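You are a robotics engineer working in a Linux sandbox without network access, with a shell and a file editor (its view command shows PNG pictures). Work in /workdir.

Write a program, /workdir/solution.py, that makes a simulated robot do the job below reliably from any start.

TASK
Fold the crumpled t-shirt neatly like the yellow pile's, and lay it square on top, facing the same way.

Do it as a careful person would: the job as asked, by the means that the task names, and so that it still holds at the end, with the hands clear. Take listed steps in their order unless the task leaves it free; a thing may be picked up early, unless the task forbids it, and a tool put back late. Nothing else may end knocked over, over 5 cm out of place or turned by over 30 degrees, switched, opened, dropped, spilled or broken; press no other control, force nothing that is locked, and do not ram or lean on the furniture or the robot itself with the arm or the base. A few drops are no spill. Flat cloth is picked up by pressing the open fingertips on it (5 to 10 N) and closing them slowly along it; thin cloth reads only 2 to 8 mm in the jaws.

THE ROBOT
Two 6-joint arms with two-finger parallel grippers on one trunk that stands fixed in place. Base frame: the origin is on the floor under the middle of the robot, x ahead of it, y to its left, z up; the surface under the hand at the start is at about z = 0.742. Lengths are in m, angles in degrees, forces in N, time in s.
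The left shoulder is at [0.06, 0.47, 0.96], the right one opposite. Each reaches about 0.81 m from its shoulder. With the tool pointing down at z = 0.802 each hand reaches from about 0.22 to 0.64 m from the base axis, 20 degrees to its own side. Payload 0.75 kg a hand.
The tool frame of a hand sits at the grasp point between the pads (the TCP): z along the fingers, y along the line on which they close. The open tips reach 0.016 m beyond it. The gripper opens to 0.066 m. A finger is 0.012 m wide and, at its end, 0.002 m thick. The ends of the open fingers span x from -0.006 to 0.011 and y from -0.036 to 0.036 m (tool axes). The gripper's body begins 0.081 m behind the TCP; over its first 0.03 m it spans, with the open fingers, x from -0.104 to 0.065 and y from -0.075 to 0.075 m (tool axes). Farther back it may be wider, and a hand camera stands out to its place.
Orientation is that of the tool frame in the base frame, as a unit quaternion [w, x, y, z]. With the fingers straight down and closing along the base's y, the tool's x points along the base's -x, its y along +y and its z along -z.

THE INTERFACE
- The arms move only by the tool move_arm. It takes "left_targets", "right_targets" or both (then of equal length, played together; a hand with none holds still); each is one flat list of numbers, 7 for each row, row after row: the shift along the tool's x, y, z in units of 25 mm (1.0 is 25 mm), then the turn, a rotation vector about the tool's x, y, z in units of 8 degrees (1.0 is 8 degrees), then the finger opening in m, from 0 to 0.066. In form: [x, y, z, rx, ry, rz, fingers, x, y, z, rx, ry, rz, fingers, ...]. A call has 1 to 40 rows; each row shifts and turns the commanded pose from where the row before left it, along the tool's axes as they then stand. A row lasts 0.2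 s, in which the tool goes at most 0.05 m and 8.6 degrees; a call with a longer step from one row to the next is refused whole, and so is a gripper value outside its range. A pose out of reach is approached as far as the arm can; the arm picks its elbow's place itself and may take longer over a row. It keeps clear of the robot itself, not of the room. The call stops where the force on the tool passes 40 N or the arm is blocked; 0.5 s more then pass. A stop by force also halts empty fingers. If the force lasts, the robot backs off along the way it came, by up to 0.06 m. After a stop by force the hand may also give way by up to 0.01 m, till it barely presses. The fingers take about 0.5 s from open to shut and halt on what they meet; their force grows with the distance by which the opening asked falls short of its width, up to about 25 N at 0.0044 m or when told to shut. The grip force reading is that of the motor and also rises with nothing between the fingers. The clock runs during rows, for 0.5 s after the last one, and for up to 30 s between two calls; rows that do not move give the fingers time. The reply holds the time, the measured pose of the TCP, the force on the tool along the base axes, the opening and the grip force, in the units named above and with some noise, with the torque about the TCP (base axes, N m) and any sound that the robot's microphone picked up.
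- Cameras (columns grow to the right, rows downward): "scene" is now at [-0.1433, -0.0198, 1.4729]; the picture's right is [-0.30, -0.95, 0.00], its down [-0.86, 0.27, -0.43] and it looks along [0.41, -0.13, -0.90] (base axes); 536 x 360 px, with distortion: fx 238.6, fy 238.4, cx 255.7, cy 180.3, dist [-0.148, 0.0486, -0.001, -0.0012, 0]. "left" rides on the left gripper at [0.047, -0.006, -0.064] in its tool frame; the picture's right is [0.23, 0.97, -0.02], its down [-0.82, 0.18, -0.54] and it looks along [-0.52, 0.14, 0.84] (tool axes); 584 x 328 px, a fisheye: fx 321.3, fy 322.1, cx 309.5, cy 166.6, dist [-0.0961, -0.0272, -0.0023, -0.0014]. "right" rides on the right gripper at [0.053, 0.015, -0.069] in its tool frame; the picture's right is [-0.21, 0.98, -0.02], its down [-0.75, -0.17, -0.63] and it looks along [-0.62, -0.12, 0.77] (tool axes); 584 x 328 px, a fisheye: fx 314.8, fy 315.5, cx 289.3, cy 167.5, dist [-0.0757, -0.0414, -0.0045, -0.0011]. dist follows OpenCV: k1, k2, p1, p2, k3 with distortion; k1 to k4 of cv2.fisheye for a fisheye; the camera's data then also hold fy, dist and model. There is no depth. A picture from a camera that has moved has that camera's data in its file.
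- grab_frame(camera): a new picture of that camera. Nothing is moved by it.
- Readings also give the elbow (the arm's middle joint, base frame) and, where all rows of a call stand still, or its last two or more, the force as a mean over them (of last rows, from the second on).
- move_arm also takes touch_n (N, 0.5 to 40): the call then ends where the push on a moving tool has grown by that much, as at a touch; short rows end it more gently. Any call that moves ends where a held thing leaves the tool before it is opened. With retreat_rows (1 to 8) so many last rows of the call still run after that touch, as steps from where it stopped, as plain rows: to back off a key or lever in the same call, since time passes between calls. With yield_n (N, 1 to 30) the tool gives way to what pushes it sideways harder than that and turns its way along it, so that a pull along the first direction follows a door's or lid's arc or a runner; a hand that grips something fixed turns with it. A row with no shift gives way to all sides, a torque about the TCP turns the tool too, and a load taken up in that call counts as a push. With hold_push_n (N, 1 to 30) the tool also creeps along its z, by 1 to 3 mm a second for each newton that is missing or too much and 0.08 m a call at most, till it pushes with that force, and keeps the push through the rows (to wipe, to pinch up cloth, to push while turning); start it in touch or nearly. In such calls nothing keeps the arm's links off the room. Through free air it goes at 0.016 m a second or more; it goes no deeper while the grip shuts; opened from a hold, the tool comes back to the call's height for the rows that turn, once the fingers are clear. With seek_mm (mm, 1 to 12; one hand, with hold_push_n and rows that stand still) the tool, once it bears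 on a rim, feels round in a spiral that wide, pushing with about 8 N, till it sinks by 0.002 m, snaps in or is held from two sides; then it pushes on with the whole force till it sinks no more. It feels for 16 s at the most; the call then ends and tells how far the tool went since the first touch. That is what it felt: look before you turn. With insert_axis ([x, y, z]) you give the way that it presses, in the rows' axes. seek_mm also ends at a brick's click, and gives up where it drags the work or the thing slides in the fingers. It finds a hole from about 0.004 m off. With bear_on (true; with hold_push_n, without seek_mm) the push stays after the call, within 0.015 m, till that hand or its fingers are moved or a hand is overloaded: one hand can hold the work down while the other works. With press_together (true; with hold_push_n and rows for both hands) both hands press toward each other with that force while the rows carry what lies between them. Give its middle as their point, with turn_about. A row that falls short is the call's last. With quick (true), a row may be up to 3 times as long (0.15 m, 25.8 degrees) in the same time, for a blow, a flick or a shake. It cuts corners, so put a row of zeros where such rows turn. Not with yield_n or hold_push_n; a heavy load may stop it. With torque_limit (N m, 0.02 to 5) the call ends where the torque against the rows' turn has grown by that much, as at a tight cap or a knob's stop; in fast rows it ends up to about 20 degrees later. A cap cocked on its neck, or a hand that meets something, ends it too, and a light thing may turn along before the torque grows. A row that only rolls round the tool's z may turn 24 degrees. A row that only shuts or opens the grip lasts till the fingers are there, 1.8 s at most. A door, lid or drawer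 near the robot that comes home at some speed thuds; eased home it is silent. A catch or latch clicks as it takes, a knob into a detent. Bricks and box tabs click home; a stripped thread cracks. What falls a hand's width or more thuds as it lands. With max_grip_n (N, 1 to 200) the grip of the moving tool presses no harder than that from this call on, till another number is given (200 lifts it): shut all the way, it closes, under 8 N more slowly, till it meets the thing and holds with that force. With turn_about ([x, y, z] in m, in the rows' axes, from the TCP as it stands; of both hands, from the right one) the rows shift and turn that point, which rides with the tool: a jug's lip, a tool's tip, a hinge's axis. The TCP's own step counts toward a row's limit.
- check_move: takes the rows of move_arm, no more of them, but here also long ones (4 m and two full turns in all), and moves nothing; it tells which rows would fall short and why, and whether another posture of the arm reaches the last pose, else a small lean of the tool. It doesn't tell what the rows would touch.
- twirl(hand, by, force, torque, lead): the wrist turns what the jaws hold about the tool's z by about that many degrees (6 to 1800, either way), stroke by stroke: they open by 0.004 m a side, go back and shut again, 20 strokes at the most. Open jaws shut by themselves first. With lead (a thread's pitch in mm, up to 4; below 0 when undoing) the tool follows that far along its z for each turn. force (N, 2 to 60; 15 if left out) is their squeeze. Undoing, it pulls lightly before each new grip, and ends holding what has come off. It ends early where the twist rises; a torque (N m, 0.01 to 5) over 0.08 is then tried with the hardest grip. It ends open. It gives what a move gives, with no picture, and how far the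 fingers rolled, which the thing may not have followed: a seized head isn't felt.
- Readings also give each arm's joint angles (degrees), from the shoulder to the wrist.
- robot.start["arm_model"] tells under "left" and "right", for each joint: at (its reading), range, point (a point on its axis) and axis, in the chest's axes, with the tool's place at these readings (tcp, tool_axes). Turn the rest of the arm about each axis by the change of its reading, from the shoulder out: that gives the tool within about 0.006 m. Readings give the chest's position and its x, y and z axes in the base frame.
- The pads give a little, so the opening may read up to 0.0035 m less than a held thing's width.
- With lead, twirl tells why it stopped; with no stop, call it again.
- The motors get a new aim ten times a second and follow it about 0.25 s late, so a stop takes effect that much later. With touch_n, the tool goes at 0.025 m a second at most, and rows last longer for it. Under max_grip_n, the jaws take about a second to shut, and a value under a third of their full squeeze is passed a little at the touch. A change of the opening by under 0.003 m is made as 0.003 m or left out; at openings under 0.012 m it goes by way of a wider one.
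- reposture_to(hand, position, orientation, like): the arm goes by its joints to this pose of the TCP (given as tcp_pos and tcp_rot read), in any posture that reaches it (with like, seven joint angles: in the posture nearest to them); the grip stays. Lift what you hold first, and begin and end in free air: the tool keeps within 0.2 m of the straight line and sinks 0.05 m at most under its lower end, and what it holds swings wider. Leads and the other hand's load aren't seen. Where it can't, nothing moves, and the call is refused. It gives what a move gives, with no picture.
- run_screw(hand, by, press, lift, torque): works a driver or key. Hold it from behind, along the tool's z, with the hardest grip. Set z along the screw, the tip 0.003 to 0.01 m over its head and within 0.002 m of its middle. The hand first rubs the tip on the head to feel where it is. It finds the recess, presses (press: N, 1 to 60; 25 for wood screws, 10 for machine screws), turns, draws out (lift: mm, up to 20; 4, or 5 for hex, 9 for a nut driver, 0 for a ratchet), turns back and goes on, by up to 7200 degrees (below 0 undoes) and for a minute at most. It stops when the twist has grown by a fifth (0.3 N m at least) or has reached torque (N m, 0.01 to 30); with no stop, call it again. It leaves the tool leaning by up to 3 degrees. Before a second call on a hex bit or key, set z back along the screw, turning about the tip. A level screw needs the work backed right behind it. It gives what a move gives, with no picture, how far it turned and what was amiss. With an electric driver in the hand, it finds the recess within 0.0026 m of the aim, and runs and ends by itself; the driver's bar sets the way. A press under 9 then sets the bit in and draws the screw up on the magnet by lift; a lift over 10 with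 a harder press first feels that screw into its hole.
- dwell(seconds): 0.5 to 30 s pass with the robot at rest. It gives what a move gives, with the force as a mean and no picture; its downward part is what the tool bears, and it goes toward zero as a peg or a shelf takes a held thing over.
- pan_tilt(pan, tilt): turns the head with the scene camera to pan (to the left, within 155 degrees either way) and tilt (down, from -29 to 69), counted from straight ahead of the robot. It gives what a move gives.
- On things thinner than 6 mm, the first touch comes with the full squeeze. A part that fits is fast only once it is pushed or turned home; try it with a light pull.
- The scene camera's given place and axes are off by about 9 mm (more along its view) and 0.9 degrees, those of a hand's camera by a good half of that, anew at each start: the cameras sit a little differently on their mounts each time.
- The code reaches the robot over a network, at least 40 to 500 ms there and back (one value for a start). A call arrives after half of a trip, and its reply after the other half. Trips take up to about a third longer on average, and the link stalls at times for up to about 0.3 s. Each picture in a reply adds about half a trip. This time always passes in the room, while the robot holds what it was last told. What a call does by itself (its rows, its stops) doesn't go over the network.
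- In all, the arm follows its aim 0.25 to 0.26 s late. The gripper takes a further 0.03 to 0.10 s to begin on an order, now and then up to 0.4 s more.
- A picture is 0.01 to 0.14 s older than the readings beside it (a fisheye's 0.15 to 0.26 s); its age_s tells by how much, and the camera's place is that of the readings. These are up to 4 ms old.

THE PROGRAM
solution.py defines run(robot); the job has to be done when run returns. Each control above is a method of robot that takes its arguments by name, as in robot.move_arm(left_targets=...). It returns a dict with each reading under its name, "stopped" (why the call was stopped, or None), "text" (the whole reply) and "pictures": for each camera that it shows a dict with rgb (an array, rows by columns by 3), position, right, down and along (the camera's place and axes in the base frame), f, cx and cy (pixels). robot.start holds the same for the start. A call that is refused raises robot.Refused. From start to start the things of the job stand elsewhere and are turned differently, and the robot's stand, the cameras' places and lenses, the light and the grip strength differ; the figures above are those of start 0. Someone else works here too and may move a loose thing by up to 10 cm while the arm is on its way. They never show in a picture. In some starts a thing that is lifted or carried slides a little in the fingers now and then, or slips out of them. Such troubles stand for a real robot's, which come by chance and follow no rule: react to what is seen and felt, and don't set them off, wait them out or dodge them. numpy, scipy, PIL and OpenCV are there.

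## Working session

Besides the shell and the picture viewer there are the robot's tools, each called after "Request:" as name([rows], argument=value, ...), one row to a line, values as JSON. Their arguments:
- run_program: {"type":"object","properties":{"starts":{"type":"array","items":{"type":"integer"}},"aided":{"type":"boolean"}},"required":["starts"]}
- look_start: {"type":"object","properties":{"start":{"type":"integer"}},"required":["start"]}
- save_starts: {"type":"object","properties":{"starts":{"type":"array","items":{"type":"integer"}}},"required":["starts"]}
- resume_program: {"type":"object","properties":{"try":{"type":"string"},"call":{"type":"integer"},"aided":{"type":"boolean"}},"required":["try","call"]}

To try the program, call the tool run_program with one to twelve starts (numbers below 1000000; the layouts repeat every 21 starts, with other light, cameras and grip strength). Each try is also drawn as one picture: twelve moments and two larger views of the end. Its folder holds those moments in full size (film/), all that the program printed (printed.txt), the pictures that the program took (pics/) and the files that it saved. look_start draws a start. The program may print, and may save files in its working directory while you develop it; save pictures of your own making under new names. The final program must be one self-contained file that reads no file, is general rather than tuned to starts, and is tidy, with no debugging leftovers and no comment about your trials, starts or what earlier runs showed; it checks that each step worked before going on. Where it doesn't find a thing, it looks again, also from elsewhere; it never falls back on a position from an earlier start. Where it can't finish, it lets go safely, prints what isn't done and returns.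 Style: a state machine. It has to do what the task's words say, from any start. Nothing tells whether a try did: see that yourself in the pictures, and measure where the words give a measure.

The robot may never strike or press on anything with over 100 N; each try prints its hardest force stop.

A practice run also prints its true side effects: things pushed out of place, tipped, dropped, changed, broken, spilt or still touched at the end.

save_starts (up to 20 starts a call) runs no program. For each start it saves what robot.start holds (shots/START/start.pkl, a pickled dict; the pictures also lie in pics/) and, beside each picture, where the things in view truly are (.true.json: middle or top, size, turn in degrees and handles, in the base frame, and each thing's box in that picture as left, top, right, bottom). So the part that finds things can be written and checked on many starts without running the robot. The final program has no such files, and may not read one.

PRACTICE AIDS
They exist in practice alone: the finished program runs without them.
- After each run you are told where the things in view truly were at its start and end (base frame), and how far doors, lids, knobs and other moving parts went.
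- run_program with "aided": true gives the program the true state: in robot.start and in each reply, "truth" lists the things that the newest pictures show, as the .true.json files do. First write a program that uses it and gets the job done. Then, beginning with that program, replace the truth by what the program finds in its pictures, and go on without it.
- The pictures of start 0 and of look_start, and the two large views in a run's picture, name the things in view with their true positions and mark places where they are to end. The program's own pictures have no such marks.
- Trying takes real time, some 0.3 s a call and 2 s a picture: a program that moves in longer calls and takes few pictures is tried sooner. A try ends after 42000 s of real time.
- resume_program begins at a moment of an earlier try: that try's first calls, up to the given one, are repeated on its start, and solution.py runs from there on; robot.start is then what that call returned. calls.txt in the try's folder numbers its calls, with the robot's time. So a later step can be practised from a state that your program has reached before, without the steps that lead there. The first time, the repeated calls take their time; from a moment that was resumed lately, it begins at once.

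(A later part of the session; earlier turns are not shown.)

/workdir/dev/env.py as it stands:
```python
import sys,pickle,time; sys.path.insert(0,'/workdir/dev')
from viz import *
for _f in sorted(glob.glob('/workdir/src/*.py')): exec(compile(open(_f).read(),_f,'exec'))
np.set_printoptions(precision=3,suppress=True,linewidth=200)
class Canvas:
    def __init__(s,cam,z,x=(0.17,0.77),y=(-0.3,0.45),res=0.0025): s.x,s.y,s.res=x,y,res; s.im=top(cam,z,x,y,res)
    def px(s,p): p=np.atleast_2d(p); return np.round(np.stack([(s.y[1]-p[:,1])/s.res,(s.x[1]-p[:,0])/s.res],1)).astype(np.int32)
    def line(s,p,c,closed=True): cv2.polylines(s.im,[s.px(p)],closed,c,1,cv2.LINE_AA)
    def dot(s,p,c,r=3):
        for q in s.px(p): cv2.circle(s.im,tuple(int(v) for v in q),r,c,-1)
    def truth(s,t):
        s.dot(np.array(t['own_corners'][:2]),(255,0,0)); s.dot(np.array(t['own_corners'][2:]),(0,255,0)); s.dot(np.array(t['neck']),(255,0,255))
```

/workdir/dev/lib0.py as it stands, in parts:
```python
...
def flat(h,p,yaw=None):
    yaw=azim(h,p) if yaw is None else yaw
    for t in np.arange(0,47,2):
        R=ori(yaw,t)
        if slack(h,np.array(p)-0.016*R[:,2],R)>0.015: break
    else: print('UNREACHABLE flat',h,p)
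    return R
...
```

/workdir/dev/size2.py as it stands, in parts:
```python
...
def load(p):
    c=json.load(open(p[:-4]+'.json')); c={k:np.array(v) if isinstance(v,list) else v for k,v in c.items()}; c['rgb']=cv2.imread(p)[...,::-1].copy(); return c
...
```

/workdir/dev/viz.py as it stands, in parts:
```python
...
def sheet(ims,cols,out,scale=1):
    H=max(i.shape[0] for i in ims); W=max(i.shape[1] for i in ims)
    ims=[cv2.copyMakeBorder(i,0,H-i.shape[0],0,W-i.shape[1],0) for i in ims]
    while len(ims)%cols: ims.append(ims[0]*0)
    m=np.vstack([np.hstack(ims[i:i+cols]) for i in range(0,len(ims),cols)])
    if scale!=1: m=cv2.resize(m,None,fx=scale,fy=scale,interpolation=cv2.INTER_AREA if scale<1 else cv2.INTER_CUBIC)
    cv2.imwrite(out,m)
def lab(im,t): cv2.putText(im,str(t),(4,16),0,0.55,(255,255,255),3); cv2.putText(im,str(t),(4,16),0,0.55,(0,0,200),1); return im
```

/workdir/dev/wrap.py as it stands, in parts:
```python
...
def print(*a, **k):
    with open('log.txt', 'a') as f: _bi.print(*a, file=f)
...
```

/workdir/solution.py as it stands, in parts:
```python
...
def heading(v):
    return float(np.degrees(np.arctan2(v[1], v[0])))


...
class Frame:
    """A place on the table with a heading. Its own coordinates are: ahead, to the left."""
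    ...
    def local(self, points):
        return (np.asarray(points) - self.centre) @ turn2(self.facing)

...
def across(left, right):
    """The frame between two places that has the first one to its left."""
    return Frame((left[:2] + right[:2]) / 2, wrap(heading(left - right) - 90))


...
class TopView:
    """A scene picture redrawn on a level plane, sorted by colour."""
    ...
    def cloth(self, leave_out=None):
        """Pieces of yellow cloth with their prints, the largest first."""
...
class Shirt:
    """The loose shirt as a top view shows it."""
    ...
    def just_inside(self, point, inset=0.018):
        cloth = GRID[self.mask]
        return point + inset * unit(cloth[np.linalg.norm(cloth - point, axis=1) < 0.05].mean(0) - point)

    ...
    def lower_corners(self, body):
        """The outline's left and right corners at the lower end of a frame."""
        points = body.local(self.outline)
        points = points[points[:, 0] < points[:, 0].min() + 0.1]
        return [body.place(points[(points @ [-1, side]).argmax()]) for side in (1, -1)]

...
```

```bash
cd /workdir && cat src/10_arms.py src/40_bench.py
```

```text
# ---------------------------------------------------------------- arms

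SHOULDER = {LEFT: np.array([0.06, 0.47, 0.96]), RIGHT: np.array([0.06, -0.47, 0.96])}
UPPER_ARM, FOREARM, WRIST_TO_TCP, TIP = 0.3058, 0.30, 0.20, 0.016
LOWEST_UPPER_ARM = np.radians(11)
TIP_IN_TOOL = np.array([0.002, 0.0, TIP])
STAND_EDGE = 0.245      # the fingertips stay ahead of this x when low, clear of the robot's stand
MAX_PITCH = 44          # leaning farther, the hand's body would touch the table
FINGER_TAPER = 12       # leaning by this much, a finger's flank stands upright
SHUT, WIDE = 0.0, 0.066


def waypoint(xy, z, yaw, pitch, opening, roll=0.0):
    """A place of the fingertips. Yaw heads square to the closing line; they lean that way by pitch, to its left by roll."""
    return np.array([xy[0], xy[1], z, yaw, pitch, opening, roll], float)


def changed(point, xy=None, z=None, yaw=None, pitch=None, opening=None, roll=None):
    old = (point[:2], *point[2:])
    return waypoint(*(o if n is None else n for o, n in zip(old, (xy, z, yaw, pitch, opening, roll))))


def bearing(hand, xy):
    return heading(np.asarray(xy[:2]) - SHOULDER[hand][:2])


def leaning(toward, angles):
    axis = at(direction(toward - 90), 0)
    return Rotation.from_rotvec(np.multiply.outer(np.radians(angles), axis)).as_matrix()


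def tool_axes(yaw, pitch):
    c, s = direction(yaw)
    return leaning(yaw, pitch) @ np.array([[-c, -s, 0], [-s, c, 0], [0, 0, -1]])


def spare_reach(hand, tip, rot):
    wrist = tip - (WRIST_TO_TCP + TIP) * rot[..., 2] - SHOULDER[hand]
    out, up = np.hypot(wrist[..., 0], wrist[..., 1]), wrist[..., 2]
    rise = np.maximum(np.arctan2(up, out), LOWEST_UPPER_ARM)
    beyond_elbow = np.hypot(out - UPPER_ARM * np.cos(rise), up - UPPER_ARM * np.sin(rise))
    return FOREARM - beyond_elbow - 0.014


def tool_pose(hand, point):
    """TCP place and axes for a waypoint; the hand leans outward as far as its reach calls for."""
    tip, (yaw, pitch, _, roll) = point[:3], point[3:]
    rot = leaning(yaw + 90, roll) @ tool_axes(yaw, pitch)
    if spare_reach(hand, tip, rot) < 0:
        out, angles = bearing(hand, tip), np.arange(0.0, 130.0, 2.0)
        spare = spare_reach(hand, tip, leaning(out, angles) @ rot)
        best = int(spare.argmax()) + 1
        rot = leaning(out, np.interp(0, np.maximum.accumulate(spare[:best]), angles[:best])) @ rot
        tip = tip + at(1.3 * min(spare.max(), 0) * direction(out), 0)
    return tip - rot @ TIP_IN_TOOL, rot


def stance(hand, tip, yaw=None, pitch=0.0):
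    """The yaw and pitch nearest to those wished that set both fingertips down at a place, or None."""
    out = bearing(hand, tip)
    wish = out if yaw is None else yaw
    if tip[0] < STAND_EDGE:
        return None
    options = []
    pitches = np.arange(-MAX_PITCH, MAX_PITCH + 1.0, 2.0)
    for y in wish + np.arange(-90.0, 91.0, 5.0):
        fits = pitches[spare_reach(hand, tip, tool_axes(y, pitches)) >= 0]
        clears_stand = tip[0] - 0.075 * abs(direction(y)[1]) > STAND_EDGE - 0.04
        if len(fits) and clears_stand and abs(y - out) < 160:
            p = fits[np.abs(fits - pitch).argmin()]
            options.append(((y - wish) ** 2 + 3 * (p - pitch) ** 2, y, p))
    return min(options)[1:] if options else None


class Arms:
    """Moves the hands along waypoints given in the base frame."""

    def __init__(self, robot):
        self.robot, self.reading = robot, robot.start
        self.offset = {hand: np.zeros(2) for hand in HANDS}
        self.sent = {hand: self.read_pose(hand) for hand in HANDS}
        self.goal = {}
        for hand in HANDS:
            tip = self.tip(hand)
            self.goal[hand] = waypoint(tip, tip[2], heading(self.sent[hand][1][:, 1]) - 90, 0, min(self.width(hand), WIDE))

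    def read_pose(self, hand):
        w, x, y, z = self.reading[hand + "_tcp_rot"]
        return np.array(self.reading[hand + "_tcp_pos"]), Rotation.from_quat([x, y, z, w]).as_matrix()

    def tip(self, hand):
        pos, rot = self.read_pose(hand)
        return pos + rot @ TIP_IN_TOOL + at(self.offset[hand], 0)

    def width(self, hand):
        return self.reading[hand + "_gripper_width"]

    def thickness(self, hand):
        """How thick the cloth in the jaws would be without their squeeze."""
        return self.width(hand) + 0.00004 * self.reading[hand + "_grasp_force"]

    def force(self, hand):
        return np.array(self.reading[hand + "_ft_force"])

    def holds(self, hand):
        return self.goal[hand][5] == SHUT and 0.0007 < self.width(hand) < 0.03

    def move(self, paths, speed=0.22, smooth=False, **options):
        """Plays the hands' paths together. Returns whether they were followed to the end."""
        spin = 22.0 if options.get("quick") else 7.5
        paths = {hand: np.array([self.goal[hand], *path]) for hand, path in paths.items()}
        count = len(next(iter(paths.values())))
        pieces = [slice(0, count)] if smooth else [slice(i, i + 2) for i in range(count - 1)]
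        steps = []
        for piece in pieces:
            steps += self.sampled({hand: path[piece] for hand, path in paths.items()}, 0.2 * speed, spin)
        return self.play(steps, **options)

    @staticmethod
    def sampled(paths, stride, spin):
        """One waypoint a row for each hand, evenly paced."""
        def along(path, t):
            i = min(int(t), len(path) - 2)
            return changed(path[i] + (t - i) * (path[i + 1] - path[i]), opening=path[i + 1][5])

        last = len(next(iter(paths.values()))) - 1
        fine = np.linspace(0, last, max(4 * last, 24) + 1)
        cost = np.full(len(fine) - 1, 1e-6)
        for hand, path in paths.items():
            places, axes = zip(*(tool_pose(hand, along(path, t)) for t in fine))
            rots = Rotation.from_matrix(np.array(axes))
            cost = np.maximum(cost, np.linalg.norm(np.diff(places, axis=0), axis=1) / stride)
            cost = np.maximum(cost, np.degrees((rots[:-1].inv() * rots[1:]).magnitude()) / spin)
        total = np.r_[0, np.cumsum(cost)]
        times = np.interp(np.linspace(0, total[-1], int(np.ceil(total[-1])) + 1)[1:], total, fine)
        return [{hand: along(path, t) for hand, path in paths.items()} for t in times]

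    def play(self, steps, **options):
        """Sends one row for each step, or more where a step is too long for one."""
        scale = 3 if options.get("quick") else 1
        hands = list(steps[0])
        rows = {hand: [] for hand in hands}
        for step in steps:
            moves = {}
            for hand in hands:
                pos, rot = tool_pose(hand, step[hand])
                moves[hand] = (pos - at(self.offset[hand], 0) - self.sent[hand][0],
                               Rotation.from_matrix(self.sent[hand][1].T @ rot).as_rotvec(degrees=True))
            parts = int(max(max(np.linalg.norm(s) / 0.049, np.linalg.norm(t) / 8.4) for s, t in moves.values()) / scale) + 1
            for hand, (shift, turn) in moves.items():
                for _ in range(parts):
                    pos, rot = self.sent[hand]
                    rows[hand].append([*(rot.T @ shift / parts / 0.025), *(turn / parts / 8), step[hand][5]])
                    self.sent[hand] = pos + shift / parts, rot @ Rotation.from_rotvec(turn / parts, degrees=True).as_matrix()
                self.goal[hand] = step[hand]
        for first in range(0, len(rows[hands[0]]), 40):
            targets = {hand + "_targets": np.ravel(rows[hand][first:first + 40]).tolist() for hand in hands}
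            self.send(hands, self.robot.move_arm, **targets, **options)
            if self.reading["stopped"] or any(f"{hand} hand out of reach" in self.reading["text"] for hand in hands):
                self.resume_from_readings(hands)
                return False
        return True

    def reposture(self, hand, point):
        """Takes a hand to a waypoint by its joints, into a posture like the one it started in."""
        pos, rot = tool_pose(hand, point)
        self.send([hand], self.robot.reposture_to, hand=hand, position=pos.tolist(),
                  orientation=np.roll(Rotation.from_matrix(rot).as_quat(), 1).tolist(),
                  like=[float(angle) for angle in self.robot.start[hand + "_joint angles"]])
        self.goal[hand], self.sent[hand] = point, (pos, rot)

    def send(self, hands, control, **arguments):
        try:
            self.reading = control(**arguments)
        except self.robot.Refused as refusal:
            self.resume_from_readings(hands)
            raise Setback(f"a move was refused ({refusal})") from None

    def resume_from_readings(self, hands):
        for hand in hands:
            self.sent[hand] = self.read_pose(hand)
            tip = self.tip(hand)
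            self.goal[hand] = changed(self.goal[hand], xy=tip, z=tip[2])


# ---------------------------------------------------------------- looking, touching, pinching

ROUGH_TABLE_Z, PILE_HEIGHT, FOLDED_HEIGHT = 0.742, 0.04, 0.028
PARKED = {LEFT: waypoint((0.27, 0.52), 1.04, 0, 0, WIDE), RIGHT: waypoint((0.27, -0.60), 1.06, 0, 0, WIDE)}
SIGHTING_PLACES = [{LEFT: (0.30, 0.38), RIGHT: (0.32, -0.48)}, {LEFT: (0.55, 0.33), RIGHT: (0.30, -0.22)},
                   {LEFT: (0.42, 0.30), RIGHT: (0.35, -0.03)}, {LEFT: (0.45, 0.10), RIGHT: (0.52, -0.25)},
                   {LEFT: (0.29, 0.10), RIGHT: (0.58, -0.48)}]
LEEWAY = 0.025          # between the edges of the folded shirt and those of the pile
NARROW_PINCH, BROAD_PINCH = 0.035, 0.046    # the first takes a corner alone, the second is surer
PINCH_PRESS = 6
PINCH_ROLLS = (0, -5, 5, 0, -9, 9)      # a tilted hand touches with one fingertip only: each miss tries the next
BRISK, WARY = {"speed": 0.4, "quick": True}, {"speed": 0.12}


class Bench:
    """The robot at the table: what it has measured there and its basic handling of cloth."""

    def __init__(self, robot):
        self.robot, self.arms = robot, Arms(robot)
        self.cam = self.pile = None
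        self.table_z = ROUGH_TABLE_Z
        self.misses = collections.Counter()
        self.let_go_at = []     # where the hands last opened
        self.skew = 0.0         # how far the right hand's fingertips are turned from where they are read
        self.load = None        # with the shirt on the pile: the pile's frame as seen from that shirt's mark

    def picture(self):
        picture = self.robot.grab_frame(camera="scene")["pictures"]["scene"]
        return {**(self.cam or picture), "rgb": picture["rgb"]}

    def over(self, xy, height, yaw, pitch=0.0, opening=SHUT, roll=0.0):
        return waypoint(xy, self.table_z + height, yaw, pitch, opening, roll)

    def grip(self, hand, xy, yaw=None, pitch=0.0, opening=NARROW_PINCH):
        """The open fingertips set on the table at a place, or None if the hand can't do that."""
        if STAND_EDGE - 0.02 < xy[0] < STAND_EDGE:
            xy = (STAND_EDGE, xy[1])
        pose = stance(hand, at(xy, self.table_z), yaw, pitch)
        return pose and self.over(xy, 0, *pose, opening)

    def go(self, paths, leeway=0.0, **options):
        """Follows the paths; leeway is how far short of their ends the arms' reach may leave the hands."""
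        arms = self.arms
        if not arms.move(paths, **options):
            short = max(np.linalg.norm(arms.tip(hand) - path[-1][:3]) for hand, path in paths.items())
            if arms.reading["stopped"] or short > leeway:
                raise Setback(f"a move fell short ({arms.reading['stopped'] or 'out of reach'})")

    def carry(self, paths, speed=0.15):
        self.go(paths, leeway=0.07, speed=speed, smooth=True)
        if not all(self.arms.holds(hand) for hand in paths):
            raise Setback("the cloth slipped out of the fingers")

    def park(self, pace=BRISK):
        """Takes the open hands out of the camera's way."""
        arms, goal = self.arms, self.arms.goal
        paths = {hand: [changed(goal[hand], z=max(goal[hand][2], self.table_z + 0.14)), changed(PARKED[hand], opening=goal[hand][5])]
                 for hand in HANDS if goal[hand][5] != SHUT and np.linalg.norm(goal[hand][:3] - PARKED[hand][:3]) > 0.01}
        if paths and not arms.move(paths, **pace):
            for hand, path in paths.items():
                if arms.tip(hand)[2] < self.table_z + 0.1:
                    raise Setback("a hand did not rise")
                arms.reposture(hand, path[-1])

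    def look(self):
        self.park()
        self.cam = self.picture()

    def find_pile(self):
        """Finds the pile in the last picture, near where it should be. Tells whether it shows."""
        if self.load:
            top = self.on_pile()
            mark = top and top.mark()
            if not mark:
                return self.disorder(top) < 1
            piles = [Box(mark.place(self.load.centre), mark.facing + self.load.facing, self.pile.size)]
        else:
            piles = find_piles(TopView(self.cam, self.table_z + PILE_HEIGHT))
        if self.pile:
            piles = [pile for pile in piles if pile.within(self.pile, 0.25, 60)]
            piles.sort(key=lambda pile: apart(pile.centre, self.pile.centre))
        self.pile = piles[0] if piles else self.pile
        return bool(piles)

    def beside_pile(self, thickness=0.006):
        """The shirt that the last picture shows beside the pile, or None."""
        view = TopView(self.cam, self.table_z + thickness)
        pieces = view.cloth(leave_out=grown(self.pile.cover(view, self.table_z, self.table_z + PILE_HEIGHT), 2))
        return Shirt(view, pieces[0]) if pieces and area_of(pieces[0]) > 0.1 * SHIRT_AREA else None

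    def on_pile(self):
        """The cloth at the pile's place, as the last picture shows it at the height of a shirt laid on top."""
        view = TopView(self.cam, self.table_z + PILE_HEIGHT + FOLDED_HEIGHT)
        shirts = [Shirt(view, piece) for piece in view.cloth()]
        return max(shirts, key=lambda shirt: shirt.depth(self.pile.centre)[0], default=None)

    def disorder(self, top):
        """How far the shirt on the pile overhangs, lies off its middle or is turned, as a share of what is allowed."""
        if top is None or not (top.sun or self.load) or self.beside_pile():
            return np.inf
        pile, mark = self.pile, top.mark() or self.pile
        overhang = -depth_map(pile.cover(top.view, self.table_z, self.table_z + 1.5 * PILE_HEIGHT))(top.outline).min()
        worst = max(overhang / LEEWAY, np.abs(pile.local(mark.centre)).max() / 0.032, abs(wrap(mark.facing - pile.facing)) / 8)
        # Once the pile has been pushed with the shirt on it, its place is known less well.
        return worst / 1.6 if self.load else worst

    def calibrate(self, pan, tilt):
        """Turns the head and shows the fingertips to its camera at several places to find its true pose."""
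        self.cam = None
        self.arms.send(HANDS, self.robot.pan_tilt, pan=pan, tilt=tilt)
        self.arms.offset = {hand: np.zeros(2) for hand in HANDS}
        self.park()
        empty, sightings = self.picture(), []
        for places in SIGHTING_PLACES:
            self.go({hand: [self.over(xy, 0.115, 0, 0, WIDE)] for hand, xy in places.items()})
            cam = self.picture()
            for hand in HANDS:
                pos, rot = self.arms.read_pose(hand)
                shift = find_fingers(cam, empty["rgb"], pos, rot, self.arms.width(hand))
                if shift is not None:
                    sightings.append((hand, self.arms.tip(hand), project(cam, self.arms.tip(hand)) + shift))
        if min(sum(s[0] == hand for s in sightings) for hand in HANDS) < 3:
            raise Lost("the fingertips were not seen")
        cam, offset, misfit = fit_camera(empty, sightings)
        if misfit > 2:
            raise Lost("the fingertips' sightings don't agree")
        self.cam, self.arms.offset = cam, offset

    def touch(self, hand, xy, highest, lowest):
        """The height of what lies at a place, by two touches that agree."""
        pose = stance(hand, at(xy, self.table_z + lowest))
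        if pose is None:
            raise Setback("a place to touch is out of reach")
        self.go({hand: [self.over(xy, highest + 0.06, *pose, 0.03), self.over(xy, highest, *pose, 0.03)]})
        heights = [np.inf]
        for _ in range(8):
            if self.arms.move({hand: [self.over(xy, lowest, *pose, 0.03)]}, touch_n=4):
                break
            heights.append(self.arms.tip(hand)[2])
            if abs(heights[-1] - heights[-2]) < 0.0015:
                return heights[-1]
        raise Setback("nothing was felt where a surface should be")

    def pinch(self, grips):
        """Takes up the cloth at a waypoint for each hand. A hand that comes up empty tries again."""
        for _ in range(3):
            self.press_and_shut(grips)
            empty = [hand for hand in grips if not self.arms.holds(hand)]
            if not empty:
                return
            self.misses.update(empty)
            grips = {hand: changed(grips[hand], opening=max(grips[hand][5], BROAD_PINCH)) for hand in empty}
        raise Setback("a pinch came up empty")

    def press_and_shut(self, grips):
        """Presses the open fingertips on the cloth, shuts them along it and lifts them a little."""
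        arms = self.arms
        grips = {hand: changed(grip, roll=SIDE[hand] * PINCH_ROLLS[self.misses[hand] % len(PINCH_ROLLS)])
                 for hand, grip in grips.items()}

        def above(hand, lift, correction=(0, 0)):
            grip = grips[hand]
            lower_tip = grip[5] / 2 * abs(tool_pose(hand, grip)[1][2, 1])
            return changed(grip, xy=grip[:2] + correction, z=grip[2] + lower_tip + lift)

        self.go({hand: [above(hand, 0.10)] for hand in grips}, **BRISK)
        self.go({hand: [above(hand, 0.03)] for hand in grips})
        lag = {hand: np.clip(above(hand, 0.03)[:3] - arms.tip(hand), -0.02, 0.02) for hand in grips}
        skid = {hand: 0.003 * direction(bearing(hand, grips[hand])) for hand in grips}
        self.go({hand: [above(hand, 0.003 + lag[hand][2], lag[hand][:2] - skid[hand])] for hand in grips}, speed=0.08)
        still = {hand: arms.goal[hand] for hand in grips}
        shut = {hand: changed(still[hand], opening=SHUT) for hand in grips}
        arms.play([still, still, still, shut, shut, shut], hold_push_n=PINCH_PRESS)
        arms.resume_from_readings(list(grips))
        self.go({hand: [changed(shut[hand], xy=grips[hand], z=arms.goal[hand][2] + 0.04)] for hand in grips}, speed=0.11)

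    def pull(self):
        """How hard cloth draws the two hands together."""
        arms = self.arms
        return (arms.force(RIGHT) - arms.force(LEFT)) @ unit(arms.tip(LEFT) - arms.tip(RIGHT)) / 2

    def lay(self, end, span, *legs, right_pitch=0.0):
        """Lifts cloth that both hands hold and lays it down.

        The hands stay a span apart across the frame `end`, or less if the cloth is taut before that.
        Each leg gives distances ahead of that frame with heights, and may give the left hand a lead and a pitch.
        """
        grips = dict(self.arms.goal)
        swing = wrap(end.facing - across(grips[LEFT], grips[RIGHT]).facing)
        width = min(span, apart(*grips.values()) + 0.04)

        def point(hand, ahead, height, lead=0.0, pitch=0.0):
            place, pitch = ([ahead + lead, width / 2], pitch) if hand == LEFT else ([ahead, -width / 2], right_pitch)
            return self.over(end.place(place), height, grips[hand][3] + swing, pitch)

        self.carry({hand: [point(hand, *legs[0][0])] for hand in HANDS}, speed=0.18)
        while width < span and self.pull() < 7:
            width = min(span, width + 0.04)
            self.carry({hand: [point(hand, *legs[0][0])] for hand in HANDS})
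        for leg in legs:
            self.carry({hand: [point(hand, *place) for place in leg] for hand in HANDS})

    def push_pile(self, push):
        """Slides the pile with the flanks of the right hand's open fingers, and learns how askew they are."""
        if push.length > 0.22:
            push = Push(push.box, push.after(0.45))
        middle = push.fingers(0.5)
        half_turns = round((bearing(RIGHT, middle.centre) - middle.facing) / 180)
        skew = self.skew + 2 * np.sin(np.radians(push.toward))
        # An arm that pushes away from its shoulder sags as it goes, and has little room to lean.
        heights, speed = (np.full(9, 0.014), 0.12) if push.toward else (np.linspace(0.009, 0.02, 9), 0.08)

        def point(share, gap, height):
            fingers = push.fingers(share, gap)
            room = min(apart(fingers.centre, SHOULDER[RIGHT]) - 0.225, fingers.centre[0] - 0.28)
            lean = FINGER_TAPER if push.toward else np.clip(np.degrees(room / (WRIST_TO_TCP + TIP)), 0, FINGER_TAPER)
            return self.over(fingers.centre, height, fingers.facing - skew + 180 * half_turns, lean * (-1) ** half_turns, WIDE)

        self.go({RIGHT: [point(0, 0.028, 0.16)]}, **BRISK)
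        self.go({RIGHT: [point(0, 0.028, 0.01)]}, leeway=0.02)
        self.pile = push.end
        self.go({RIGHT: [point(i / 8, 0, height) for i, height in enumerate(heights)]}, leeway=0.05, speed=speed, smooth=True)
        self.go({RIGHT: [point(1, 0.02, heights[-1]), point(1, 0.025, 0.15)]}, leeway=0.02)
        self.look()
        if not self.find_pile():
            raise Setback("the pile was not seen after a push")
        self.skew = np.clip(self.skew + 0.7 * wrap(self.pile.facing - push.end.facing), -9, 9)

    def let_go(self, opening=0.04):
        """Opens the shut hands and draws them back along their fingers."""
        goal = self.arms.goal
        shut = [hand for hand in HANDS if goal[hand][5] == SHUT]
        if shut:
            self.let_go_at = [goal[hand] for hand in shut]
            self.go({hand: [changed(goal[hand], opening=opening)] for hand in shut}, leeway=0.1)
            clear = {hand: goal[hand][:3] - 0.07 * tool_pose(hand, goal[hand])[1][:, 2] for hand in shut}
            self.go({hand: [changed(goal[hand], xy=clear[hand], z=clear[hand][2])] for hand in shut})

    def set_down(self):
        """Lowers cloth that hangs from the hands onto the free part of the table, lets go and withdraws slowly."""
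        goal = self.arms.goal
        high = [hand for hand in HANDS if goal[hand][5] == SHUT and goal[hand][2] > self.table_z + 0.16]
        if any(self.arms.holds(hand) for hand in high):
            middle = np.mean([goal[hand][:2] for hand in high], axis=0)
            shift = np.clip(middle, (0.42, 0.08), (0.48, 0.15)) - middle
            self.arms.move({hand: [changed(goal[hand], xy=goal[hand][:2] + shift, z=self.table_z + 0.08)] for hand in high})
        self.let_go()
        self.park(WARY)
```

```bash
cd /workdir && cat src/30_cloth.py; cat dev/flat3.py; cat dev/ed.py; cat dev/build.sh; cat dev/x5.py; cat dev/brief.sh
```

```text
# ---------------------------------------------------------------- the table from above

CELL = 0.0025
GRID = np.stack(np.meshgrid(np.arange(0.12, 1.0, CELL), np.arange(-0.82, 0.72, CELL), indexing="ij"), -1)
MID_TABLE = (np.abs(GRID - (0.52, -0.1)) < (0.25, 0.45)).all(2)


def cells_to_xy(cells):
    """Base-frame places of OpenCV (column, row) points of a top view."""
    return GRID[0, 0] + np.reshape(cells, (-1, 2))[:, ::-1] * CELL


def filled(polygon):
    cells = np.round((np.asarray(polygon) - GRID[0, 0])[:, ::-1] / CELL).astype(np.int32)
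    return cv2.fillPoly(np.zeros(GRID.shape[:2], np.uint8), [cells], 1) > 0


def grown(mask, cells):
    change = cv2.dilate if cells > 0 else cv2.erode
    return change(mask.astype(np.uint8), disc(abs(cells))) > 0


def blobs(mask, least_area):
    """Connected parts, the largest first."""
    labels, count = ndimage.label(mask)
    sizes = np.bincount(labels.ravel(), minlength=count + 1)[1:] * CELL ** 2
    return [labels == i + 1 for i in np.argsort(-sizes) if sizes[i] >= least_area]


def outline_of(mask):
    contours, _ = cv2.findContours(mask.astype(np.uint8), cv2.RETR_EXTERNAL, cv2.CHAIN_APPROX_NONE)
    return cells_to_xy(max(contours, key=len))


def hull_of(points):
    return cv2.convexHull(np.asarray(points, np.float32))[:, 0].astype(float)


def area_of(mask):
    return mask.sum() * CELL ** 2


class TopView:
    """A scene picture redrawn on a level plane, sorted by colour."""

    def __init__(self, cam, z):
        self.cam, self.z = cam, z
        uv = project(cam, np.dstack([GRID, np.full(GRID.shape[:2], z)])).astype(np.float32)
        self.rgb = cv2.GaussianBlur(cv2.remap(cam["rgb"].astype(np.float32), uv[..., 0], uv[..., 1], cv2.INTER_LINEAR), (0, 0), 0.7)
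        light = self.rgb.sum(2)
        r, g, b = np.moveaxis(self.rgb, 2, 0) / (light + 15)
        tint = np.dstack([r - b, g - b])
        bare = MID_TABLE & (tint[..., 0] <= np.median(tint[MID_TABLE, 0]))
        tint -= np.median(tint[bare], 0)
        mat = (np.linalg.norm(tint, axis=2) < 0.05) & (light > 0.55 * np.median(light[bare]))
        mats = blobs(grown(grown(mat, -2), 2), 0.01)
        if not mats:
            raise Lost("the table is not in view")
        self.table = filled(hull_of(GRID[np.any(mats, axis=0)]))
        plain = (tint > [0.27, 0.12]).all(2) & self.table
        if area_of(plain) < 0.01:
            raise Lost("no shirt is in view")
        # From 0 for the table's colour to 1 for the cloth's, whatever the light.
        redness, greenness = np.moveaxis(tint / np.median(tint[plain], 0), 2, 0)
        warm = redness > 0.58
        self.red = warm & (r > 1.35 * np.median(r[plain] / g[plain]) * g)
        self.yellow = warm & (greenness > 0.53) & ~self.red & grown(self.table, 4)
        self.dark = (self.rgb[..., 0] < 0.72 * np.median(self.rgb[plain, 0])) & (greenness > 0.12) & ~warm

    def cloth(self, leave_out=None):
        """Pieces of yellow cloth with their prints, the largest first."""
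        yellow = self.yellow if leave_out is None else self.yellow & ~leave_out
        pieces = []
        for blob in blobs(grown(grown(yellow, -2), 2), 0.006):
            inside = filled(hull_of(outline_of(blob)))
            printed = grown(grown((self.red | self.dark) & inside, -2), 3) & inside
            piece = ndimage.binary_fill_holes(blob | printed | (yellow & grown(blob, 2)))
            pieces.append(blobs(piece, 0)[0])
        return pieces

    def prints(self, cloth):
        """The chest prints on some cloth, each as a frame at its sun, facing the collar, and the mask of its hills."""
        found = []
        for blob in blobs(self.red & cloth, 0.0003):
            sun = np.array(cv2.minEnclosingCircle(GRID[blob].astype(np.float32))[0])
            hills = blobs(self.dark & grown(cloth, -3) & (np.linalg.norm(GRID - sun, axis=2) < 0.1), 0.0012)
            if hills:
                found.append((Frame(sun, heading(sun - GRID[hills[0]].mean(0))), hills[0]))
        return found

    def seen_at(self, points, z):
        """Where points of height z appear in this view."""
        eye = self.cam["position"]
        return eye[:2] + (np.asarray(points) - eye[:2]) * (eye[2] - self.z) / (eye[2] - z)


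# ---------------------------------------------------------------- the pile

# A folded shirt's top in its own frame (toward the collar, to its left), up to scale.
FOLDED_SIZE = np.array([0.231, 0.191])
FOLDED_HALF = [(0.087, 0.0), (0.101, 0.052), (0.091, 0.064), (0.083, 0.089), (-0.105, 0.089), (-0.115, 0.075)]
FOLDED_OUTLINE = np.array(FOLDED_HALF + [(u, -v) for u, v in FOLDED_HALF[:0:-1]])
PRINT_SUN = np.array([-0.009, 0.0])
PRINT_HILLS = np.array([(-0.074, 0.056), (-0.029, 0.028), (-0.029, 0.014), (-0.048, -0.003), (-0.027, -0.02), (-0.074, -0.059)])


def resampled(polygon, spacing):
    closed = np.vstack([polygon, polygon[:1]])
    return np.vstack([np.linspace(a, b, int(np.linalg.norm(b - a) / spacing) + 1, endpoint=False)
                      for a, b in zip(closed, closed[1:])])


def depth_map(mask):
    """A function that tells how far inside the mask points lie (negative: outside)."""
    inner, outer = (cv2.distanceTransform(m.astype(np.uint8), cv2.DIST_L2, 5) for m in (mask, ~mask))
    depth = np.where(mask, inner - 0.5, 0.5 - outer).astype(float) * CELL
    return lambda points: ndimage.map_coordinates(depth, ((np.atleast_2d(points) - GRID[0, 0]) / CELL).T, order=1, mode="nearest")


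class Box(Frame):
    """A rectangle on the table; its size is length, width."""

    def __init__(self, centre, facing, size):
        super().__init__(centre, facing)
        self.size = np.asarray(size, float)
        self.corners = self.place(self.size / 2 * [(1, 1), (-1, 1), (-1, -1), (1, -1)])

    def gap(self, points):
        """How far points lie outside this rectangle."""
        return (np.abs(self.local(points)) - self.size / 2).max(-1)

    def cover(self, view, low, high):
        """The part of a view taken up by this rectangle between two heights."""
        return filled(hull_of(np.vstack([view.seen_at(self.corners, low), view.seen_at(self.corners, high)])))


def find_piles(view):
    """The folded shirts whose print and outline show in a view of their tops' plane, the clearest first."""
    pieces = view.cloth()
    if not pieces:
        return []
    cloth = np.any(pieces, axis=0)
    in_cloth = depth_map(cloth)
    rim, ridge = resampled(FOLDED_OUTLINE, 0.01), resampled(PRINT_HILLS, 0.008)
    outward = np.array([unit(v) for v in np.roll(rim, -1, 0) - np.roll(rim, 1, 0)]) @ turn2(-90).T
    found = []
    for sun, hills in view.prints(cloth):
        in_hills = depth_map(hills)
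        skyline = outward @ turn2(sun.facing).T @ unit(sun.centre - view.cam["position"][:2]) > 0.15

        def misses(x):
            top, scale = Frame(x[:2], np.degrees(x[2])), x[3]
            depth = in_cloth(top.place(scale * rim))
            return np.r_[np.where(skyline, depth, np.minimum(depth, 0)), in_hills(top.place(scale * ridge)),
                         4 * (top.place(scale * PRINT_SUN) - sun.centre)]

        fit = least_squares(misses, [*sun.centre, np.radians(sun.facing), 1.0], loss="cauchy", f_scale=0.003, x_scale=[1, 1, 10, 10])
        misfit = np.minimum(np.abs(fit.fun), 0.01).mean()
        if misfit < 0.0033 and 0.85 < fit.x[3] < 1.15:
            found.append((misfit, Box(fit.x[:2], np.degrees(fit.x[2]), fit.x[3] * FOLDED_SIZE)))
    return [pile for _, pile in sorted(found, key=lambda f: f[0])]


# ---------------------------------------------------------------- the loose shirt

# A flat t-shirt, to within some percent.
SHIRT_LENGTH, SHIRT_WIDTH, SLEEVE_SPAN, SHIRT_AREA = 0.41, 0.295, 0.45, 0.128


class Shirt:
    """The loose shirt as a top view shows it."""

    def __init__(self, view, mask):
        self.view, self.mask = view, mask
        self.outline, self.area, self.depth, self.centre = outline_of(mask), area_of(mask), depth_map(mask), GRID[mask].mean(0)
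        self.sun = next((sun for sun, _ in view.prints(mask)), None)
        self.heaped, self.flat = self.area < 0.45 * SHIRT_AREA, self.area > 0.85 * SHIRT_AREA

    def just_inside(self, point, inset=0.018):
        cloth = GRID[self.mask]
        return point + inset * unit(cloth[np.linalg.norm(cloth - point, axis=1) < 0.05].mean(0) - point)

    def places_near(self, point):
        """A place to pinch and others along the edge around it, the nearest first."""
        others = [self.just_inside(xy) for xy in self.outline[::3] if apart(xy, point) < 0.1]
        return sorted([point] + others, key=lambda xy: apart(xy, point))

    def far_end(self, origin):
        return self.just_inside(self.outline[np.linalg.norm(self.outline - origin, axis=1).argmax()])

    def tips(self):
        """The outline's corners, the sharpest first."""
        share = cv2.filter2D(self.mask.astype(np.float32), -1, disc(12) / disc(12).sum())
        bluntness = share[tuple(np.round((self.outline - GRID[0, 0]) / CELL).astype(int).T)]
        tips = []
        for point in self.outline[np.argsort(bluntness)]:
            if len(tips) < 7 and all(np.linalg.norm(point - tip) > 0.07 for tip in tips):
                tips.append(point)
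        return tips

    def corners(self):
        return [self.just_inside(tip) for tip in self.tips()[:5]]

    def corner_near(self, point):
        return self.just_inside(min(self.tips(), key=lambda tip: apart(tip, point)))

    def side_corners(self):
        """The two of the sharpest corners that lie farthest to either side, the left one first."""
        pairs = itertools.combinations(self.corners()[:3], 2)
        pair = max(pairs, key=lambda p: abs(p[0][1] - p[1][1]) + 0.15 * apart(*p))
        return sorted(pair, key=lambda corner: -corner[1])

    def hem(self):
        """Places just inside the hem's ends, the left one first as seen toward the collar; None if it doesn't show."""
        if self.heaped:
            return None
        cloth, band_area = GRID[self.mask], 0.12 * SHIRT_WIDTH

        def misfit(body):
            """How unlike a rectangle of the shirt's width the cloth is at the lower end of this frame."""
            u, v = body.local(cloth).T
            length, top = np.ptp(u), np.quantile(u, band_area / self.area)
            u, v = u[u < top], v[u < top]
            width = np.sqrt(12) * v.std()
            ragged = np.mean((u < top - band_area / width) | (np.abs(v - v.mean()) > width / 2))
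            return ragged + 0.6 * abs(width - SHIRT_WIDTH) + 0.5 * abs(v.mean()) if length > 0.58 * SHIRT_LENGTH else np.inf

        body = min((Frame(self.centre, facing) for facing in range(0, 360, 4)), key=misfit)
        return [self.just_inside(end, 0.027) for end in self.lower_corners(body)] if misfit(body) < 0.055 else None

    def lower_corners(self, body):
        """The outline's left and right corners at the lower end of a frame."""
        points = body.local(self.outline)
        points = points[points[:, 0] < points[:, 0].min() + 0.1]
        return [body.place(points[(points @ [-1, side]).argmax()]) for side in (1, -1)]

    def right_cuff(self, hem):
        """The corner nearest to where the wearer's right sleeve should end."""
        return self.corner_near(across(*hem).place([0.6 * SHIRT_LENGTH, (1 if self.sun else -1) * SLEEVE_SPAN / 2]))

    def waist(self, below_collar):
        """The left and right ends of the crease that halves the shirt, if it lies flat with its print up."""
        if self.sun is None or not self.flat:
            return None
        body = across(*self.lower_corners(self.sun))
        u, v = body.local(GRID[self.mask]).T
        below_sleeves = v[np.abs(u - 0.36 * u.max()) < CELL]
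        left, right = below_sleeves.max(), below_sleeves.min()
        if abs(u.max() - SHIRT_LENGTH) > 0.055 or left - right < 0.91 * SHIRT_WIDTH or abs(body.local(self.sun.centre)[1]) > 0.035:
            return None
        return body.place([(u.max() - below_collar, left - 0.018), (u.max() - below_collar, right + 0.018)])

    def halved(self, width):
        """The middle panel of a given width, if the shirt lies folded in half with its print up."""
        if self.sun is None or not 0.42 < self.area / SHIRT_AREA < 0.72:
            return None
        u, v = self.sun.local(self.outline).T
        waist = (u < -0.07) & (np.abs(v) < 0.11)
        if waist.sum() < 30:
            return None
        body = Frame(self.sun.centre, self.sun.facing - np.degrees(np.arctan(np.polyfit(v[waist], u[waist], 1)[0])))
        u, v = body.local(self.outline).T
        low, high = np.median(u[waist]), u[np.abs(v) < width / 2].max()
        if min(v.max(), -v.min()) < 0.44 * SHIRT_WIDTH or abs(high - low - 0.54 * SHIRT_LENGTH) > 0.03:
            return None
        return Box(body.place([(low + high) / 2, 0]), body.facing, (high - low, width))

    def mark(self):
        """A frame that rides with a folded shirt, at its print's sun and square to its edges; None if that doesn't show."""
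        if self.sun is None:
            return None
        rim = resampled(hull_of(self.outline), 0.004)
        chords = (np.roll(rim, -8, 0) - rim) @ [1, 1j]
        square = np.degrees(np.angle((chords ** 4 / np.abs(chords) ** 2).sum())) / 4
        return Frame(self.sun.centre, self.sun.facing + wrap(square - self.sun.facing, 90))


import sys,json; sys.path.insert(0,'/workdir/dev')
from env import *
s2=open('dev/size2.py').read(); exec(s2[s2.index('def load'):s2.index('for run in sys')])
out=pickle.load(open('dev/flat.pkl','rb')); rows=[]; tips=[]
for d,p,zt,L,R,A in out:
    c=load(p); V=TopView(c,zt+0.006); S=Shirt(V,V.cloth()[0])
    hem=across(*S.lower_corners(S.sun)); F=Frame(S.sun.centre,heading(S.sun.centre-hem.centre))
    u,v=F.local(S.outline).T; ch=v[u>0.0]; w=np.where(u>-0.16,v,0)
    K=Canvas(c,zt,(0.19,0.75),(-0.2,0.42),0.002); K.im=np.clip(K.im*(235/np.percentile(K.im,99)),0,255).astype(np.uint8)
    K.dot(np.array([S.just_inside(S.outline[i],0.014) for i in (w.argmax(),w.argmin())]),(255,0,0)); lab(K.im,f'{d} {ch.max()*1e3:.0f} {-ch.min()*1e3:.0f}')
    rows.append((min(ch.max(),-ch.min()),K.im))
    if L+R>0.47: tips.append([u[w.argmax()],w.max(),u[w.argmin()],w.min()])
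rows.sort(key=lambda r:r[0]); print([round(r[0]*1e3) for r in rows]); print(np.mean(tips,0),np.std(tips,0))
sheet([r[1] for r in rows[:24]],6,'m1.png')
def sub(path, old, new):
    path='/workdir/'+path; s=open(path).read(); assert s.count(old)==1, (path, old, s.count(old)); open(path,'w').write(s.replace(old,new))
def cut(path, start, stop, new):
    path='/workdir/'+path; s=open(path).read(); assert s.count(start)==1,(start,s.count(start)); i=s.index(start); j=s.index(stop,i+1) if stop else len(s); open(path,'w').write(s[:i]+new+s[j:])
H,A,K,C,B,J=('src/00_head.py','src/10_arms.py','src/20_camera.py','src/30_cloth.py','src/40_bench.py','src/50_job.py')
#!/bin/bash
# build.sh [experiment.py ...] : src + experiment + logging wrapper
cd /workdir; cat src/*.py "$@" dev/wrap.py > solution.py; python3 -m py_compile solution.py
LIMITS = dict(draw_out=5, fold_onto_pile=2, recover=8, spread_by_hem=7, spread_by_corners=5)
cd /workdir; dev/sum.sh $1 | grep -vE "^(PUSH|HALVED|The shirt)" | sed 's/survey feel_table//; s/bring_pile/b/g; s/return_pile/r/g; s/np.float64//; s/array//'; python3 dev/size.py $1
```

```bash
cd /workdir && cat src/*.py | diff - solution.py && echo same && cat > dev/flat4.py <<'EOF'
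import sys,json; sys.path.insert(0,'/workdir/dev')
from env import *
s2=open('dev/size2.py').read(); exec(s2[s2.index('def load'):s2.index('for run in sys')])
out=pickle.load(open('dev/flat.pkl','rb')); rows=[]
for d,p,zt,L,R,A in out:
    c=load(p); V=TopView(c,zt+0.006); S=Shirt(V,V.cloth()[0])
    hem=across(*S.lower_corners(S.sun)); F=Frame(S.sun.centre,heading(S.sun.centre-hem.centre))
    u,v=F.local(S.outline).T; ch=v[u>0.045]; w=np.where(u>-0.08,v,0)
    K=Canvas(c,zt,(0.19,0.75),(-0.2,0.42),0.002); K.im=np.clip(K.im*(235/np.percentile(K.im,99)),0,255).astype(np.uint8)
    K.dot(np.array([S.just_inside(S.outline[i],0.014) for i in (w.argmax(),w.argmin())]),(255,0,0)); lab(K.im,f'{d} {ch.max()*1e3:.0f} {-ch.min()*1e3:.0f}')
    rows.append((min(ch.max(),-ch.min()),K.im))
rows.sort(key=lambda r:r[0]); print([round(r[0]*1e3) for r in rows])
sheet([r[1] for r in rows[:24]],6,'m1.png')
EOF
python3 dev/flat4.py
```

```text
same
[84, 93, 109, 117, 119, 123, 124, 129, 132, 135, 137, 140, 144, 145, 149, 150, 150, 152, 155, 156, 160, 161, 161, 161, 163, 163, 163, 165, 165, 167, 168, 168, 168, 170, 170, 170, 170, 171, 172, 172, 172, 173, 173, 173, 174, 174, 174, 174, 175, 176, 177, 178, 178, 178, 178, 178, 179, 179, 180, 180, 180, 180, 181, 181, 182, 183, 183, 183, 183, 183, 184, 184, 185, 185, 186, 187, 187, 188, 189, 189, 191, 191, 191, 192, 192, 193, 193, 193, 194, 194, 195, 197, 198, 199, 200, 201, 203, 213]
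```

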